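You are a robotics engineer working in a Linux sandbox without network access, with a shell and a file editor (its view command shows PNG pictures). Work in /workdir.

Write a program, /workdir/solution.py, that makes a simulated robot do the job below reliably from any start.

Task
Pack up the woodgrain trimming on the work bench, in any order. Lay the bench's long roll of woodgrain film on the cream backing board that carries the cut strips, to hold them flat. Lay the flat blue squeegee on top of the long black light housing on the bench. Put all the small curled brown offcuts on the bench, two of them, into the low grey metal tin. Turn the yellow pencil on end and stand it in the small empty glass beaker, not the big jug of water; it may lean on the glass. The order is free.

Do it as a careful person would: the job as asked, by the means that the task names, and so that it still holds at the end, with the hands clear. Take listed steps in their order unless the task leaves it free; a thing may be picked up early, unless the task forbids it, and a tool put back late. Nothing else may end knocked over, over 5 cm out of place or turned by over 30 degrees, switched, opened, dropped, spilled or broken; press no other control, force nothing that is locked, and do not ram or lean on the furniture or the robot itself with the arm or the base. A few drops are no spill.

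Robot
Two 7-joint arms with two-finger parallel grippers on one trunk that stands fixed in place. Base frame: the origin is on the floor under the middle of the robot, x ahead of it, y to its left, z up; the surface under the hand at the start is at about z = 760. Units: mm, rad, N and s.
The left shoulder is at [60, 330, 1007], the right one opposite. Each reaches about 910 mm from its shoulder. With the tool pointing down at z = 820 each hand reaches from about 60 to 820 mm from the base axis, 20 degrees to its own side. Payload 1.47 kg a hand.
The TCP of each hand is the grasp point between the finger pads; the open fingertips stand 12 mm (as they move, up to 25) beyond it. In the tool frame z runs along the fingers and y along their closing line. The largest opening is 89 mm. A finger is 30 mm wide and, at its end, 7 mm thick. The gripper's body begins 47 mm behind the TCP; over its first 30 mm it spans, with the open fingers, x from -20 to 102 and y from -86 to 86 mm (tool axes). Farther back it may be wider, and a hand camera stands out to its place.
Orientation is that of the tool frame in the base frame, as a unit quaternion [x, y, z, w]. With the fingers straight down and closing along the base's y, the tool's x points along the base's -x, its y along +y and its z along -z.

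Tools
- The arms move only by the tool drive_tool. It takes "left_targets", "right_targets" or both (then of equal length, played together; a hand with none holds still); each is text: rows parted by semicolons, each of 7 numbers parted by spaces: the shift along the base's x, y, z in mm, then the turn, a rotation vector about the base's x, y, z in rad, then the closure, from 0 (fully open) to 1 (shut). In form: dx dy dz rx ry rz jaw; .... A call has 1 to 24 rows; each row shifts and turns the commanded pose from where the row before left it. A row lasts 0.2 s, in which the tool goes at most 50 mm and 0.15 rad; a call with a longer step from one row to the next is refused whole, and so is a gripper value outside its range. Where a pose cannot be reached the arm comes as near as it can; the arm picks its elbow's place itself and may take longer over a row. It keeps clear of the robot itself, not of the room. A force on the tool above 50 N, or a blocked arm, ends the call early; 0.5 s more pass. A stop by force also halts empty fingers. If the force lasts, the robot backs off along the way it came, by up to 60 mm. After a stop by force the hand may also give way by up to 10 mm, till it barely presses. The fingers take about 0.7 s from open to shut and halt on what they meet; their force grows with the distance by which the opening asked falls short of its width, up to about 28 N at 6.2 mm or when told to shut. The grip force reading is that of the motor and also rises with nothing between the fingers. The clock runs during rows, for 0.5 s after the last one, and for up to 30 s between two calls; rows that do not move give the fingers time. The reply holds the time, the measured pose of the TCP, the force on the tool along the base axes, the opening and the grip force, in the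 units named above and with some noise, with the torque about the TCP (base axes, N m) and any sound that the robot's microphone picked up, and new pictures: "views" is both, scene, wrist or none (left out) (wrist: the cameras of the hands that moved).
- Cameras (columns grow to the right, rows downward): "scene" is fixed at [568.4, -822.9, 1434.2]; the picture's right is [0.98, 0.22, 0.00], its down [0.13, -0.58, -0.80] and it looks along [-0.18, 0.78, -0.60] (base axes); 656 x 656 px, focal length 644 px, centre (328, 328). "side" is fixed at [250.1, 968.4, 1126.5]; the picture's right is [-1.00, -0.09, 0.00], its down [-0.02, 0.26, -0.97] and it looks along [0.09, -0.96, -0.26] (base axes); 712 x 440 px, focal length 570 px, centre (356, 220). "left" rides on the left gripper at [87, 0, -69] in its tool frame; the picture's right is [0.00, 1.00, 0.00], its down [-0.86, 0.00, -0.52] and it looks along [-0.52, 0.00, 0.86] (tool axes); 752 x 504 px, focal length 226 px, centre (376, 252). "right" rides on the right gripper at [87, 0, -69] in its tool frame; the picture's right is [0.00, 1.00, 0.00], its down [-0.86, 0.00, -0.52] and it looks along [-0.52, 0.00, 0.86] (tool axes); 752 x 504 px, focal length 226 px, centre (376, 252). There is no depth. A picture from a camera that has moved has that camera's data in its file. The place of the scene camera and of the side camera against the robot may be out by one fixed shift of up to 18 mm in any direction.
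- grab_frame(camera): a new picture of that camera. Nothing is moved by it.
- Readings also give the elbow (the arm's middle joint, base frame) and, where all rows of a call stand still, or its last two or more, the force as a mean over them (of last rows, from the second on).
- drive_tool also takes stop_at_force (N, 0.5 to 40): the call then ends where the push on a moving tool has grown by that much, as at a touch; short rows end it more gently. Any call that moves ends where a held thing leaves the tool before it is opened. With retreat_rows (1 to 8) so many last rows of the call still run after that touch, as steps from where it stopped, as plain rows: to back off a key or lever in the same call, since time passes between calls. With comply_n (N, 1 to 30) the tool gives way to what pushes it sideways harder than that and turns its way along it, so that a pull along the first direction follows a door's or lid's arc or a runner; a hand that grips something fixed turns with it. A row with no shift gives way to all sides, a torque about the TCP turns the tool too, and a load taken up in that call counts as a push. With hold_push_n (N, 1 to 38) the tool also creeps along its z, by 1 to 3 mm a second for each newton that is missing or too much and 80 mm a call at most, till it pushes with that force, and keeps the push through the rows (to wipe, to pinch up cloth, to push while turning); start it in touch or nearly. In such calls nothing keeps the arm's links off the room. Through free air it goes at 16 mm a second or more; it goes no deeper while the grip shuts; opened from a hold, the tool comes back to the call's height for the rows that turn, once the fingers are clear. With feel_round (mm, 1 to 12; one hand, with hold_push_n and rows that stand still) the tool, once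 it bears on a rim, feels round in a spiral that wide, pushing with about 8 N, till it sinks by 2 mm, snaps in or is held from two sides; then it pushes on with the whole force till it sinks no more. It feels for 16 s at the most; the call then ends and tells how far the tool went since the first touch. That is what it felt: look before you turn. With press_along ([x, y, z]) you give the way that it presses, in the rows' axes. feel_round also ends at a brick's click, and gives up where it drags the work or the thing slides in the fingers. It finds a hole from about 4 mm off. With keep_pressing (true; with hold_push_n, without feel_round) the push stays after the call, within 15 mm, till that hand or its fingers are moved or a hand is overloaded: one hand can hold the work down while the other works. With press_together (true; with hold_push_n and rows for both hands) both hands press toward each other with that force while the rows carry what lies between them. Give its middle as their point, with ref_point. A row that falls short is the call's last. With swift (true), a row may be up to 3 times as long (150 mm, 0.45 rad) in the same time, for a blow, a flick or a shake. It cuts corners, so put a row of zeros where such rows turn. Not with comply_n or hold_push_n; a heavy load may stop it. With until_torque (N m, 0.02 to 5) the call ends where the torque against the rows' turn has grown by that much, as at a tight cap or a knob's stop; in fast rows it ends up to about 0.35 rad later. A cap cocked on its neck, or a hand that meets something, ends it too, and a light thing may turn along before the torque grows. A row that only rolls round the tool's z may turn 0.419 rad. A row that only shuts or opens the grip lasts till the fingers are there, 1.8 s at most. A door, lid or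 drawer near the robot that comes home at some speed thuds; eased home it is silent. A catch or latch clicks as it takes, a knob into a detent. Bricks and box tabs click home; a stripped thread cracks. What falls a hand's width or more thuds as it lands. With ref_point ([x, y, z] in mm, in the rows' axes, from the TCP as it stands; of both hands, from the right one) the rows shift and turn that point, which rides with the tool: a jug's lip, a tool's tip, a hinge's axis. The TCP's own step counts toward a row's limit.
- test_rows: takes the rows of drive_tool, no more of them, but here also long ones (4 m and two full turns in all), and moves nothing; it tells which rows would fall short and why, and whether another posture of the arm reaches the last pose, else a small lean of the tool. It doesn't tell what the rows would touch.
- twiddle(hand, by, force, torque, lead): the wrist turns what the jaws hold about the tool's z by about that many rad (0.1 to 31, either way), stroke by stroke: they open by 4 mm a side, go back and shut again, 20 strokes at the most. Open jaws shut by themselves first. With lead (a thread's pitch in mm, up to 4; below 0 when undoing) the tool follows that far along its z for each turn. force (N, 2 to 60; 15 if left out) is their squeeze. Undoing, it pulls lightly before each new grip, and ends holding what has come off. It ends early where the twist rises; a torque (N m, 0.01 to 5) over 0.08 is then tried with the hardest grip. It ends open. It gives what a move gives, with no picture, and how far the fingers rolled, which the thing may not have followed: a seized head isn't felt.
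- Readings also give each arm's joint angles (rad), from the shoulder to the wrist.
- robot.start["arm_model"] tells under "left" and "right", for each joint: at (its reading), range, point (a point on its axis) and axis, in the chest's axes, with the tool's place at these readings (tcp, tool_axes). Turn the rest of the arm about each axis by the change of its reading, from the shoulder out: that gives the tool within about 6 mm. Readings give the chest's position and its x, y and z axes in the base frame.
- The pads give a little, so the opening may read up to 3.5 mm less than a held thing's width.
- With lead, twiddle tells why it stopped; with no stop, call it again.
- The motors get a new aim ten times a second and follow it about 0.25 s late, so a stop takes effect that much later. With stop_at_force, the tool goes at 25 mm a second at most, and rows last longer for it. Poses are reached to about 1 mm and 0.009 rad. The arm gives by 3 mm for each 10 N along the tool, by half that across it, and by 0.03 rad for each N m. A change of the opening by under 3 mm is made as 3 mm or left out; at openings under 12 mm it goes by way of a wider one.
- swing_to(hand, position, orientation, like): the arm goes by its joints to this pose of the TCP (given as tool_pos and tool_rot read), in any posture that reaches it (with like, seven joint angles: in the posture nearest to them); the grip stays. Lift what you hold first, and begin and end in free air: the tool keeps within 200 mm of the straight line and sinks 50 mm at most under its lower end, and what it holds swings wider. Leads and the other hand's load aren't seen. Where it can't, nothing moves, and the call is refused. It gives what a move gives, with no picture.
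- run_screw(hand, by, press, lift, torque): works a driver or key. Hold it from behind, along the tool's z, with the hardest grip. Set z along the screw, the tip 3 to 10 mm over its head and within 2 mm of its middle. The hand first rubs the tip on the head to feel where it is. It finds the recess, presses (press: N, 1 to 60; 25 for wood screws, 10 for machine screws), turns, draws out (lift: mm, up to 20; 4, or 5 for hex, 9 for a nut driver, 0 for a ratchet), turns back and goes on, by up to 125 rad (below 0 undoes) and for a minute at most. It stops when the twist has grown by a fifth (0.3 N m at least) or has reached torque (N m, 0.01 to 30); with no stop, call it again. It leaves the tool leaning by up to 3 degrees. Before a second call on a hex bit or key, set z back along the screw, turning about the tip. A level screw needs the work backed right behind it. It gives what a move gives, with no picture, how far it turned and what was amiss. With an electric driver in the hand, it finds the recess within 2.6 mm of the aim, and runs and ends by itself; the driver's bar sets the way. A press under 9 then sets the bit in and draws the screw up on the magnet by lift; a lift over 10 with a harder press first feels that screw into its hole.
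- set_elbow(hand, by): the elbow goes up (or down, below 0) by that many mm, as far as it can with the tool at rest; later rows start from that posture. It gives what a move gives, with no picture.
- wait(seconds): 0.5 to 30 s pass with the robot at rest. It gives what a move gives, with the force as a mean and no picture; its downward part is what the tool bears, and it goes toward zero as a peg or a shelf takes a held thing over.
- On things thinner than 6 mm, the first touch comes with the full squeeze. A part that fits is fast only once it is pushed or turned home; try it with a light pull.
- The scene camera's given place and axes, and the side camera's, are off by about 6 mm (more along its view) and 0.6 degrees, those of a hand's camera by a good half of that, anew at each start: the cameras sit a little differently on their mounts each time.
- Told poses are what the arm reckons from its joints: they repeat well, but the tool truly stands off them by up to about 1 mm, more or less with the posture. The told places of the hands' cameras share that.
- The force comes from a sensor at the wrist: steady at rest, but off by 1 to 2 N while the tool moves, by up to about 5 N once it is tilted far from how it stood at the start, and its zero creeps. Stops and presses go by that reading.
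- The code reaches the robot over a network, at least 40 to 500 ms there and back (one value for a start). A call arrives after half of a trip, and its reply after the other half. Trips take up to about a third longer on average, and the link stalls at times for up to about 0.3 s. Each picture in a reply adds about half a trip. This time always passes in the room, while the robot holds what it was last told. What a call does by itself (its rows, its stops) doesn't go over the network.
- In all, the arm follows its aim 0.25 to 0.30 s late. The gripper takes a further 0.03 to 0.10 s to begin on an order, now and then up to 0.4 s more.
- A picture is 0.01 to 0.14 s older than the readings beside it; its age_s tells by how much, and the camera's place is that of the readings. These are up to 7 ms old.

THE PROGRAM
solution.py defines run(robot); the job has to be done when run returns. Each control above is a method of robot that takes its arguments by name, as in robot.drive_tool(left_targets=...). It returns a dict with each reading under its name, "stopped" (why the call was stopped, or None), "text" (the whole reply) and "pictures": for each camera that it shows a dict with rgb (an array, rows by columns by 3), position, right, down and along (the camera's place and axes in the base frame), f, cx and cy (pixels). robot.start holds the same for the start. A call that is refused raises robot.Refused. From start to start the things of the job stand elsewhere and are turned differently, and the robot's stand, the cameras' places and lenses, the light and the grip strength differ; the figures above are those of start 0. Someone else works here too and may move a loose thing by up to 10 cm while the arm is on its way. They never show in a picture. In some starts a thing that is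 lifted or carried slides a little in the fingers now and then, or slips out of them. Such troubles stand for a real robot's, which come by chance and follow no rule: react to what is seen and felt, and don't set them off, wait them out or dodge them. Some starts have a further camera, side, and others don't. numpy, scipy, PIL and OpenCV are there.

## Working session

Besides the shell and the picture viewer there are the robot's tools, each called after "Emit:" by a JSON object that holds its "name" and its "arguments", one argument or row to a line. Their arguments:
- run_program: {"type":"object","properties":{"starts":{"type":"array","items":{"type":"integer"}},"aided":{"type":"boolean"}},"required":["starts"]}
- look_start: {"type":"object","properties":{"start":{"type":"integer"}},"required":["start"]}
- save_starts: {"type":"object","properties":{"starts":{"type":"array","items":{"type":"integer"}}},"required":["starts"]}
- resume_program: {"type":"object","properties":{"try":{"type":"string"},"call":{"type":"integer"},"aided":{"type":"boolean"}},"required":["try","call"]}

Start 0 reads:
time_s: 0.0
left_tool_pos: [370.5, 126.4, 1114.0]
left_tool_rot: [0.0, 1.0, 0.0, 0.0]
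left_ft_force: [0.0, 0.0, 0.0]
left_ft_torque: [0.0, 0.0, 0.0]
left_opening: 88.8
left_gripper_force: 0.0
left_joint angles: [1.107, -0.389, -0.41, 1.965, -0.152, 1.536, -2.412]
left_elbow: [48.9, 398.9, 1296.0]
right_tool_pos: [374.8, -111.9, 1153.9]
right_tool_rot: [0.0, 1.0, 0.0, -0.001]
right_ft_force: [0.0, 0.0, 0.0]
right_ft_torque: [0.0, 0.0, 0.0]
right_opening: 88.8
right_gripper_force: 0.0
right_joint angles: [0.99, -0.295, -0.305, 1.789, -0.087, 1.635, -2.45]
right_elbow: [52.1, -370.1, 1302.1]
chest position: [-0.1, 0.0, 1007.0]
chest axes: [[1.0, -0.0002, 0.0], [0.0002, 1.0, 0.0], [0.0, 0.0, 1.0]]
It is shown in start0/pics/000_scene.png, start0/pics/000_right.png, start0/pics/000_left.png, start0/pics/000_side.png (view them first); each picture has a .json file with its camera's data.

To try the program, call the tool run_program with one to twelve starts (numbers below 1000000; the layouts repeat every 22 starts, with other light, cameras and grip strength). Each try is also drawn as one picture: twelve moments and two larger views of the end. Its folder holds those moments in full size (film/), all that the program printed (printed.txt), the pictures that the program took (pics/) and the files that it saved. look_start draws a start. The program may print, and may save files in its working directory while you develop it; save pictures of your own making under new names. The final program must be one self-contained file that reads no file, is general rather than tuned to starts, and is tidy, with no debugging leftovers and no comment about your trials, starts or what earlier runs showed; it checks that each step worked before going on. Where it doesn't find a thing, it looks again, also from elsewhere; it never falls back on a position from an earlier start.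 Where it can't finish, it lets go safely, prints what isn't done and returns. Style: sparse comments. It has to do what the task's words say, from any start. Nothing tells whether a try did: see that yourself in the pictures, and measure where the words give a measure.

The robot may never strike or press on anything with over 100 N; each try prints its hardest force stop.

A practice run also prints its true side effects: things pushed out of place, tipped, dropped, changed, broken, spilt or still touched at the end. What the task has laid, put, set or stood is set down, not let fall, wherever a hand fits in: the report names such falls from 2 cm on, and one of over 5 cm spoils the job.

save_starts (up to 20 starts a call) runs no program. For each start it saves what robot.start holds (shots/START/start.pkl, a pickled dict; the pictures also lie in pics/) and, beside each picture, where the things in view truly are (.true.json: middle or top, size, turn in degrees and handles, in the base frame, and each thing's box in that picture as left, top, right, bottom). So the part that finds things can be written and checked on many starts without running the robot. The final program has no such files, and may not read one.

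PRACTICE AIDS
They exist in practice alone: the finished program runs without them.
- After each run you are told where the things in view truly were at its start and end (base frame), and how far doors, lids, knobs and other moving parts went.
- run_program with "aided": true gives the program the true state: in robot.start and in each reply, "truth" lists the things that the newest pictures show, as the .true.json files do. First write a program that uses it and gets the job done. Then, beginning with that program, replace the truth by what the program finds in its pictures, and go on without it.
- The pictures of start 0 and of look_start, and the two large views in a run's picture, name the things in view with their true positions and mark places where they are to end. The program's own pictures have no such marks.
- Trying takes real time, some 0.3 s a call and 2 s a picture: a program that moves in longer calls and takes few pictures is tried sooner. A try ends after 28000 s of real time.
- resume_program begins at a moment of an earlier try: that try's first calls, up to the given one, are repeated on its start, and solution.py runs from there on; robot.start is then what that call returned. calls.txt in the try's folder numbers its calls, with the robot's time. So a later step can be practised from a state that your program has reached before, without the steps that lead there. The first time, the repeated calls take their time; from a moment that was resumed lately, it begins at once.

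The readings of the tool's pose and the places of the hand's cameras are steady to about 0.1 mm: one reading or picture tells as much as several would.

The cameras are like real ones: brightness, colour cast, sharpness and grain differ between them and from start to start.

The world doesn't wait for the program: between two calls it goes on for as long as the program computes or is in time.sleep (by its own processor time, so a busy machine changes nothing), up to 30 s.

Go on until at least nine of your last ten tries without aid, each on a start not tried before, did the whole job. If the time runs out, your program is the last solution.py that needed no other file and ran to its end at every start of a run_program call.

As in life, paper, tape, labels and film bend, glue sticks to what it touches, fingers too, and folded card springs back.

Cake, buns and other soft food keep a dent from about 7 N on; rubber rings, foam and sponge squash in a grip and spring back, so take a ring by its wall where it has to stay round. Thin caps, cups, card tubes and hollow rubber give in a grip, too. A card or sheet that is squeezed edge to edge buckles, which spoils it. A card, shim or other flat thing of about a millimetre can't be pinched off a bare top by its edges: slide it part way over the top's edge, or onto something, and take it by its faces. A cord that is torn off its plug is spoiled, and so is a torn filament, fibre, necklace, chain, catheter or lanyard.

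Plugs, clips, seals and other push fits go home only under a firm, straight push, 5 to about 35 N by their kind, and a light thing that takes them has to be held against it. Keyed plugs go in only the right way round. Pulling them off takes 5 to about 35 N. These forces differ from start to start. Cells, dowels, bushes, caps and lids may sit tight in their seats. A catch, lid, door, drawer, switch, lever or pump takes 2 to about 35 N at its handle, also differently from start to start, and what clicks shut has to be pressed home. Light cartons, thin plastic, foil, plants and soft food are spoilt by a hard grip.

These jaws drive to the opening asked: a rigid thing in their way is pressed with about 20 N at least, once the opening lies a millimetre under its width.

```bash
cd /workdir && ls -laR . | head -50 && cat start0/pics/*.json && nproc && python3 -c "import sys,cv2,scipy,numpy,PIL;print(sys.version,cv2.__version__,scipy.__version__,numpy.__version__)"
```

```text
.:
total 16
drwxr-xr-x  4 agent agent 4096 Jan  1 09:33 .
drwxr-xr-x 22 root  root  4096 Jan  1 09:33 ..
drwxr-xr-x  2 agent agent 4096 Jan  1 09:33 pics
drwxr-xr-x  3 agent agent 4096 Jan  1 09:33 start0

./pics:
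total 8
drwxr-xr-x 2 agent agent 4096 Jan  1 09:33 .
drwxr-xr-x 4 agent agent 4096 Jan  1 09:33 ..

./start0:
total 12
drwxr-xr-x 3 agent agent 4096 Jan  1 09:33 .
drwxr-xr-x 4 agent agent 4096 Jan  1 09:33 ..
drwxr-xr-x 2 agent agent 4096 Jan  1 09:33 pics

./start0/pics:
total 2312
drwxr-xr-x 2 agent agent   4096 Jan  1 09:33 .
drwxr-xr-x 3 agent agent   4096 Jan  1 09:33 ..
-rw-r--r-- 1 agent agent    188 Jan  1  1970 000_left.json
-rw-r--r-- 1 agent agent 526194 Jan  1  1970 000_left.png
-rw-r--r-- 1 agent agent    191 Jan  1  1970 000_right.json
-rw-r--r-- 1 agent agent 605004 Jan  1  1970 000_right.png
-rw-r--r-- 1 agent agent    194 Jan  1  1970 000_scene.json
-rw-r--r-- 1 agent agent 659804 Jan  1  1970 000_scene.png
-rw-r--r-- 1 agent agent    197 Jan  1  1970 000_side.json
-rw-r--r-- 1 agent agent 542943 Jan  1  1970 000_side.png
{"position": [284.4, 127.1, 1184.7], "right": [0.0, 1.0, 0.0019], "down": [0.8558, -0.001, 0.5172], "along": [0.5172, 0.0016, -0.8558], "f": 225.9, "cx": 376.0, "cy": 252.0, "age_s": 0.03}{"position": [287.9, -111.6, 1223.1], "right": [0.0, 1.0, 0.0017], "down": [0.8567, -0.0009, 0.5159], "along": [0.5159, 0.0015, -0.8567], "f": 225.9, "cx": 376.0, "cy": 252.0, "age_s": 0.044}{"position": [568.4, -822.9, 1434.2], "right": [0.9755, 0.22, 0.0], "down": [0.1317, -0.5838, -0.8012], "along": [-0.1763, 0.7816, -0.5984], "f": 644.4, "cx": 328.0, "cy": 328.0, "age_s": 0.045}{"position": [250.1, 968.4, 1126.5], "right": [-0.9958, -0.0918, 0.0], "down": [-0.0235, 0.2551, -0.9666], "along": [0.0888, -0.9625, -0.2562], "f": 569.5, "cx": 356.0, "cy": 220.0, "age_s": 0.017}2
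3.13.15 (main, Aug  5 2026, 12:25:43) [GCC 15.3.0] 4.12.0 1.16.1 2.3.5
```

View /workdir/start0/pics/000_scene.png

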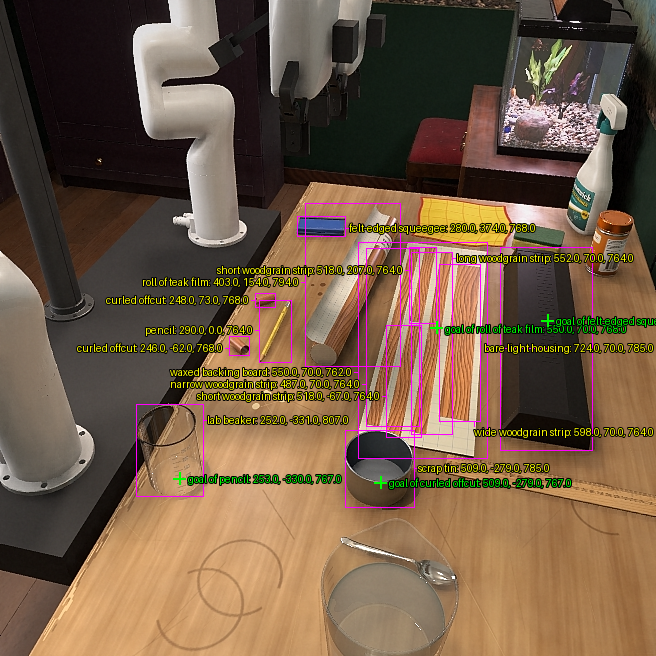

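View /workdir/start0/pics/000_right.png

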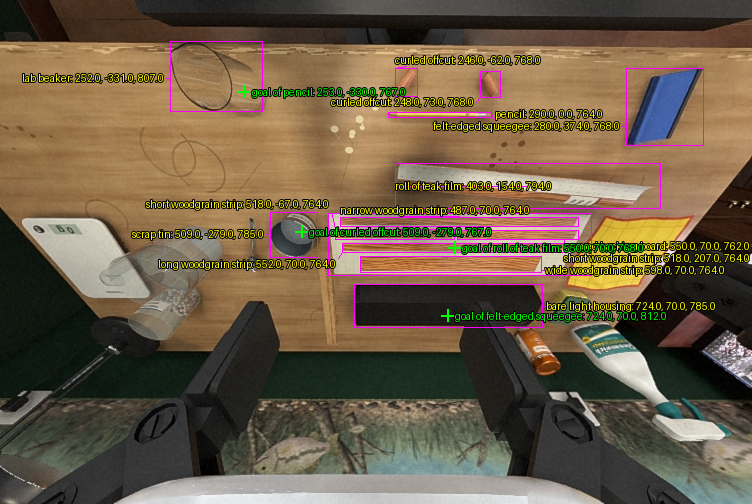

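View /workdir/start0/pics/000_left.png

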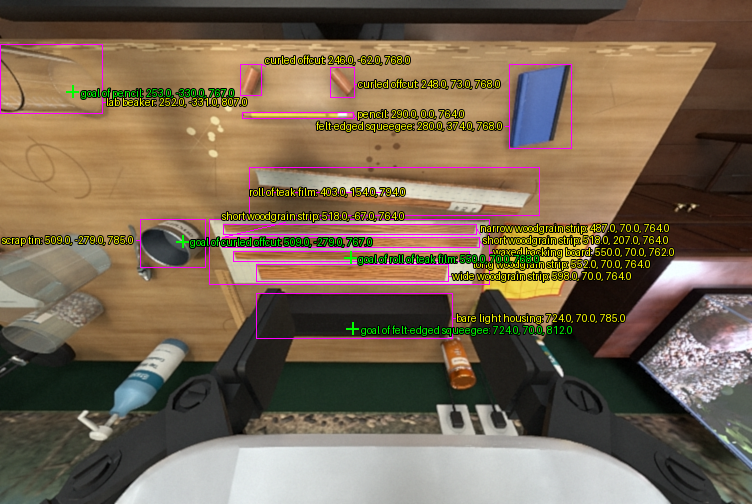

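View /workdir/start0/pics/000_side.png

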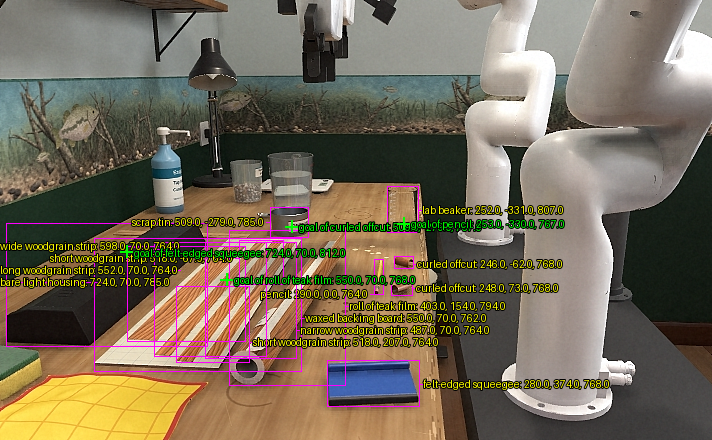

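Emit:
{"name": "save_starts", "arguments": {
  "starts": [0,1,2,3,4,5,6,7,8,9,10,11,12,13,14,15,16,17,18,19]
}}

```text
shots/0: start.pkl, pics/000_scene.true.json, pics/000_right.true.json, pics/000_left.true.json, pics/000_side.true.json
shots/1: start.pkl, pics/000_scene.true.json, pics/000_right.true.json, pics/000_left.true.json, pics/000_side.true.json
shots/2: start.pkl, pics/000_scene.true.json, pics/000_right.true.json, pics/000_left.true.json, pics/000_side.true.json
shots/3: start.pkl, pics/000_scene.true.json, pics/000_right.true.json, pics/000_left.true.json, pics/000_side.true.json
shots/4: start.pkl, pics/000_scene.true.json, pics/000_right.true.json, pics/000_left.true.json, pics/000_side.true.json
shots/5: start.pkl, pics/000_scene.true.json, pics/000_right.true.json, pics/000_left.true.json, pics/000_side.true.json
shots/6: start.pkl, pics/000_scene.true.json, pics/000_right.true.json, pics/000_left.true.json, pics/000_side.true.json
shots/7: start.pkl, pics/000_scene.true.json, pics/000_right.true.json, pics/000_left.true.json, pics/000_side.true.json
shots/8: start.pkl, pics/000_scene.true.json, pics/000_right.true.json, pics/000_left.true.json, pics/000_side.true.json
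shots/9: start.pkl, pics/000_scene.true.json, pics/000_right.true.json, pics/000_left.true.json, pics/000_side.true.json
shots/10: start.pkl, pics/000_scene.true.json, pics/000_right.true.json, pics/000_left.true.json, pics/000_side.true.json
shots/11: start.pkl, pics/000_scene.true.json, pics/000_right.true.json, pics/000_left.true.json, pics/000_side.true.json
shots/12: start.pkl, pics/000_scene.true.json, pics/000_right.true.json, pics/000_left.true.json, pics/000_side.true.json
shots/13: start.pkl, pics/000_scene.true.json, pics/000_right.true.json, pics/000_left.true.json, pics/000_side.true.json
shots/14: start.pkl, pics/000_scene.true.json, pics/000_right.true.json, pics/000_left.true.json, pics/000_side.true.json
shots/15: start.pkl, pics/000_scene.true.json, pics/000_right.true.json, pics/000_left.true.json, pics/000_side.true.json
shots/16: start.pkl, pics/000_scene.true.json, pics/000_right.true.json, pics/000_left.true.json, pics/000_side.true.json
shots/17: start.pkl, pics/000_scene.true.json, pics/000_right.true.json, pics/000_left.true.json, pics/000_side.true.json
shots/18: start.pkl, pics/000_scene.true.json, pics/000_right.true.json, pics/000_left.true.json, pics/000_side.true.json
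shots/19: start.pkl, pics/000_scene.true.json, pics/000_right.true.json, pics/000_left.true.json, pics/000_side.true.json
```

Emit:
{"name": "save_starts", "arguments": {
  "starts": [20,21,22,23,24,25,26,27,28,29,30,31,32,33,34,35,36,37,38,39]
}}

```text
shots/20: start.pkl, pics/000_scene.true.json, pics/000_right.true.json, pics/000_left.true.json, pics/000_side.true.json
shots/21: start.pkl, pics/000_scene.true.json, pics/000_right.true.json, pics/000_left.true.json, pics/000_side.true.json
shots/22: start.pkl, pics/000_scene.true.json, pics/000_right.true.json, pics/000_left.true.json, pics/000_side.true.json
shots/23: start.pkl, pics/000_scene.true.json, pics/000_right.true.json, pics/000_left.true.json, pics/000_side.true.json
shots/24: start.pkl, pics/000_scene.true.json, pics/000_right.true.json, pics/000_left.true.json, pics/000_side.true.json
shots/25: start.pkl, pics/000_scene.true.json, pics/000_right.true.json, pics/000_left.true.json, pics/000_side.true.json
shots/26: start.pkl, pics/000_scene.true.json, pics/000_right.true.json, pics/000_left.true.json, pics/000_side.true.json
shots/27: start.pkl, pics/000_scene.true.json, pics/000_right.true.json, pics/000_left.true.json, pics/000_side.true.json
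shots/28: start.pkl, pics/000_scene.true.json, pics/000_right.true.json, pics/000_left.true.json, pics/000_side.true.json
shots/29: start.pkl, pics/000_scene.true.json, pics/000_right.true.json, pics/000_left.true.json, pics/000_side.true.json
shots/30: start.pkl, pics/000_scene.true.json, pics/000_right.true.json, pics/000_left.true.json, pics/000_side.true.json
shots/31: start.pkl, pics/000_scene.true.json, pics/000_right.true.json, pics/000_left.true.json, pics/000_side.true.json
shots/32: start.pkl, pics/000_scene.true.json, pics/000_right.true.json, pics/000_left.true.json, pics/000_side.true.json
shots/33: start.pkl, pics/000_scene.true.json, pics/000_right.true.json, pics/000_left.true.json, pics/000_side.true.json
shots/34: start.pkl, pics/000_scene.true.json, pics/000_right.true.json, pics/000_left.true.json, pics/000_side.true.json
shots/35: start.pkl, pics/000_scene.true.json, pics/000_right.true.json, pics/000_left.true.json, pics/000_side.true.json
shots/36: start.pkl, pics/000_scene.true.json, pics/000_right.true.json, pics/000_left.true.json, pics/000_side.true.json
shots/37: start.pkl, pics/000_scene.true.json, pics/000_right.true.json, pics/000_left.true.json, pics/000_side.true.json
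shots/38: start.pkl, pics/000_scene.true.json, pics/000_right.true.json, pics/000_left.true.json, pics/000_side.true.json
shots/39: start.pkl, pics/000_scene.true.json, pics/000_right.true.json, pics/000_left.true.json, pics/000_side.true.json
```

```bash
cd /workdir && ls shots/0 shots/0/pics && cat shots/0/pics/000_scene.true.json && python3 -c "
import pickle
s=pickle.load(open('shots/0/start.pkl','rb'))
for k,v in s.items():
    if k=='pictures':
        for c,p in v.items(): print(c,{a:(b.shape if a=='rgb' else b) for a,b in p.items()})
    else: print(k,repr(v))
"
```

```text
shots/0:
pics
start.pkl

shots/0/pics:
000_left.json
000_left.png
000_left.true.json
000_right.json
000_right.png
000_right.true.json
000_scene.json
000_scene.png
000_scene.true.json
000_side.json
000_side.png
000_side.true.json
{"time_s": 0.0, "things": [{"name": "roll of teak film", "centre": [403.0, 154.0, 794.0], "size": [450.0, 52.0, 69.0], "yaw": 85.0, "tilt": 0, "foot_top_z": [760.0, 829.0], "box": [305, 203, 400, 366]}, {"name": "waxed backing board", "centre": [550.0, 70.0, 762.0], "size": [560.0, 160.0, 4.0], "yaw": -90.0, "tilt": 0, "foot_top_z": [760.0, 764.0], "box": [358, 242, 487, 458]}, {"name": "felt-edged squeegee", "centre": [280.0, 374.0, 768.0], "size": [100.0, 70.0, 16.0], "yaw": -171.0, "tilt": 0, "foot_top_z": [760.0, 776.0], "box": [297, 216, 345, 236]}, {"name": "bare light housing", "centre": [724.0, 70.0, 785.0], "size": [460.0, 120.0, 50.0], "yaw": -90.0, "tilt": 0, "foot_top_z": [760.0, 810.0], "box": [500, 247, 592, 450]}, {"name": "curled offcut", "centre": [248.0, 73.0, 768.0], "size": [17.0, 32.0, 17.0], "yaw": 134.0, "tilt": 0, "foot_top_z": [760.0, 777.0], "box": [255, 293, 275, 307]}, {"name": "scrap tin", "centre": [509.0, -279.0, 785.0], "size": [86.0,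 84.0, 50.0], "yaw": -126.0, "tilt": 0, "foot_top_z": [760.0, 810.0], "box": [345, 430, 414, 507]}, {"name": "curled offcut", "centre": [246.0, -62.0, 768.0], "size": [17.0, 32.0, 17.0], "yaw": -127.0, "tilt": 0, "foot_top_z": [760.0, 777.0], "box": [229, 336, 249, 355]}, {"name": "pencil", "centre": [290.0, 0.0, 764.0], "size": [172.0, 8.0, 8.0], "yaw": -90.0, "tilt": 0, "foot_top_z": [760.0, 768.0], "box": [259, 300, 291, 362]}, {"name": "lab beaker", "centre": [252.0, -331.0, 807.0], "size": [75.0, 71.0, 95.0], "yaw": 50.0, "tilt": 0, "foot_top_z": [760.0, 855.0], "box": [136, 404, 203, 496]}, {"name": "narrow woodgrain strip", "centre": [487.0, 70.0, 764.0], "size": [510.0, 19.0, 1.0], "yaw": -90.0, "tilt": 0, "foot_top_z": [764.0, 765.0], "box": [366, 248, 419, 426]}, {"name": "short woodgrain strip", "centre": [518.0, 207.0, 764.0], "size": [262.0, 22.0, 1.0], "yaw": -90.0, "tilt": 0, "foot_top_z": [764.0, 765.0], "box": [409, 247, 436, 323]}, {"name": "long woodgrain strip", "centre": [552.0, 70.0, 764.0], "size": [510.0, 22.0, 1.0], "yaw": -90.0, "tilt": 0, "foot_top_z": [764.0, 765.0], "box": [411, 252, 452, 434]}, {"name": "short woodgrain strip", "centre": [518.0, -67.0, 764.0], "size": [262.0, 22.0, 1.0], "yaw": -90.0, "tilt": 0, "foot_top_z": [764.0, 765.0], "box": [386, 325, 421, 437]}, {"name": "wide woodgrain strip", "centre": [598.0, 70.0, 764.0], "size": [430.0, 43.0, 1.0], "yaw": -90.0, "tilt": 0, "foot_top_z": [764.0, 765.0], "box": [439, 264, 480, 421]}]}stopped None
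text 'time_s: 0.0\nleft_tool_pos: [370.5, 126.4, 1114.0]\nleft_tool_rot: [0.0, 1.0, 0.0, 0.0]\nleft_ft_force: [0.0, 0.0, 0.0]\nleft_ft_torque: [0.0, 0.0, 0.0]\nleft_opening: 88.8\nleft_gripper_force: 0.0\nleft_joint angles: [1.107, -0.389, -0.41, 1.965, -0.152, 1.536, -2.412]\nleft_elbow: [48.9, 398.9, 1296.0]\nright_tool_pos: [374.8, -111.9, 1153.9]\nright_tool_rot: [0.0, 1.0, 0.0, -0.001]\nright_ft_force: [0.0, 0.0, 0.0]\nright_ft_torque: [0.0, 0.0, 0.0]\nright_opening: 88.8\nright_gripper_force: 0.0\nright_joint angles: [0.99, -0.295, -0.305, 1.789, -0.087, 1.635, -2.45]\nright_elbow: [52.1, -370.1, 1302.1]\nchest position: [-0.1, 0.0, 1007.0]\nchest axes: [[1.0, -0.0002, 0.0], [0.0002, 1.0, 0.0], [0.0, 0.0, 1.0]]'
time_s 0.0
left_tool_pos [370.5, 126.4, 1114.0]
left_tool_rot [0.0, 1.0, 0.0, 0.0]
left_ft_force [0.0, 0.0, 0.0]
left_ft_torque [0.0, 0.0, 0.0]
left_opening 88.8
left_gripper_force 0.0
left_joint angles [1.107, -0.389, -0.41, 1.965, -0.152, 1.536, -2.412]
left_elbow [48.9, 398.9, 1296.0]
right_tool_pos [374.8, -111.9, 1153.9]
right_tool_rot [0.0, 1.0, 0.0, -0.001]
right_ft_force [0.0, 0.0, 0.0]
right_ft_torque [0.0, 0.0, 0.0]
right_opening 88.8
right_gripper_force 0.0
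right_joint angles [0.99, -0.295, -0.305, 1.789, -0.087, 1.635, -2.45]
right_elbow [52.1, -370.1, 1302.1]
chest position [-0.1, 0.0, 1007.0]
chest axes [[1.0, -0.0002, 0.0], [0.0002, 1.0, 0.0], [0.0, 0.0, 1.0]]
scene {'position': array([ 568.4, -822.9, 1434.2]), 'right': array([0.9755, 0.22  , 0.    ]), 'down': array([ 0.1317, -0.5838, -0.8012]), 'along': array([-0.1763,  0.7816, -0.5984]), 'f': 644.4, 'cx': 328.0, 'cy': 328.0, 'age_s': 0.045, 'rgb': (656, 656, 3)}
right {'position': array([ 287.9, -111.6, 1223.1]), 'right': array([0.    , 1.    , 0.0017]), 'down': array([ 0.8567, -0.0009,  0.5159]), 'along': array([ 0.5159,  0.0015, -0.8567]), 'f': 225.9, 'cx': 376.0, 'cy': 252.0, 'age_s': 0.044, 'rgb': (504, 752, 3)}
left {'position': array([ 284.4,  127.1, 1184.7]), 'right': array([0.    , 1.    , 0.0019]), 'down': array([ 0.8558, -0.001 ,  0.5172]), 'along': array([ 0.5172,  0.0016, -0.8558]), 'f': 225.9, 'cx': 376.0, 'cy': 252.0, 'age_s': 0.03, 'rgb': (504, 752, 3)}
side {'position': array([ 250.1,  968.4, 1126.5]), 'right': array([-0.9958, -0.0918,  0.    ]), 'down': array([-0.0235,  0.2551, -0.9666]), 'along': array([ 0.0888, -0.9625, -0.2562]), 'f': 569.5, 'cx': 356.0, 'cy': 220.0, 'age_s': 0.017, 'rgb': (440, 712, 3)}
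arm_model {'left': {'at': [1.10706, -0.38851, -0.40998, 1.96594, -0.15184, 1.53519, -2.4117], 'range': [[-3.05433, 3.05433], [-2.02458, 2.05949], [-3.05433, 3.05433], [-0.05236, 3.15905], [-3.05433, 3.05433], [-1.65806, 3.10669], [-3.05433, 3.05433]], 'point': [[60.0, 330.0, 0.0], [60.0, 330.0, 0.0], [10.4, 429.3, 271.2], [49.0, 398.8, 289.4], [313.9, 177.4, 353.7], [313.9, 177.4, 353.7], [370.5, 126.7, 256.7]], 'axis': [[0.0, 0.0, -1.0], [0.8944, 0.4473, 0.0], [0.1694, -0.3387, -0.9255], [0.6553, 0.7402, -0.151], [-0.7446, 0.6665, 0.0357], [0.6669, 0.7451, 0.0002], [0.0, -0.0003, 1.0]], 'slides': [False, False, False, False, False, False, False], 'tcp': [370.5, 126.7, 106.9], 'tool_axes': [[-1.0, 0.0002, 0.0], [0.0002, 1.0, 0.0003], [0.0, 0.0003, -1.0]]}, 'right': {'at': [0.98908, -0.29583, -0.30491, 1.78966, -0.08674, 1.63537, -2.45027], 'range': [[-3.05433, 3.05433], [-2.02458, 2.05949], [-3.05433, 3.05433], [-0.05236, 3.15905], [-3.05433, 3.05433], [-1.65806, 3.10669], [-3.05433, 3.05433]], 'point': [[60.0, -330.0, 0.0], [60.0, -330.0, 0.0], [13.1, -401.4, 280.3], [52.6, -370.0, 294.9], [316.5, -160.5, 393.7], [316.5, -160.5, 393.7], [374.9, -112.1, 296.7]], 'axis': [[0.0, 0.0, 1.0], [-0.8355, 0.5495, 0.0], [-0.1602, -0.2436, 0.9566], [-0.6392, 0.7641, 0.0875], [0.769, 0.6361, 0.0637], [-0.6374, 0.7705, 0.0011], [-0.0013, 0.0003, -1.0]], 'slides': [False, False, False, False, False, False, False], 'tcp': [374.7, -112.0, 146.9], 'tool_axes': [[-1.0, 0.0003, 0.0013], [0.0003, 1.0, 0.0003], [-0.0013, 0.0003, -1.0]]}}
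```

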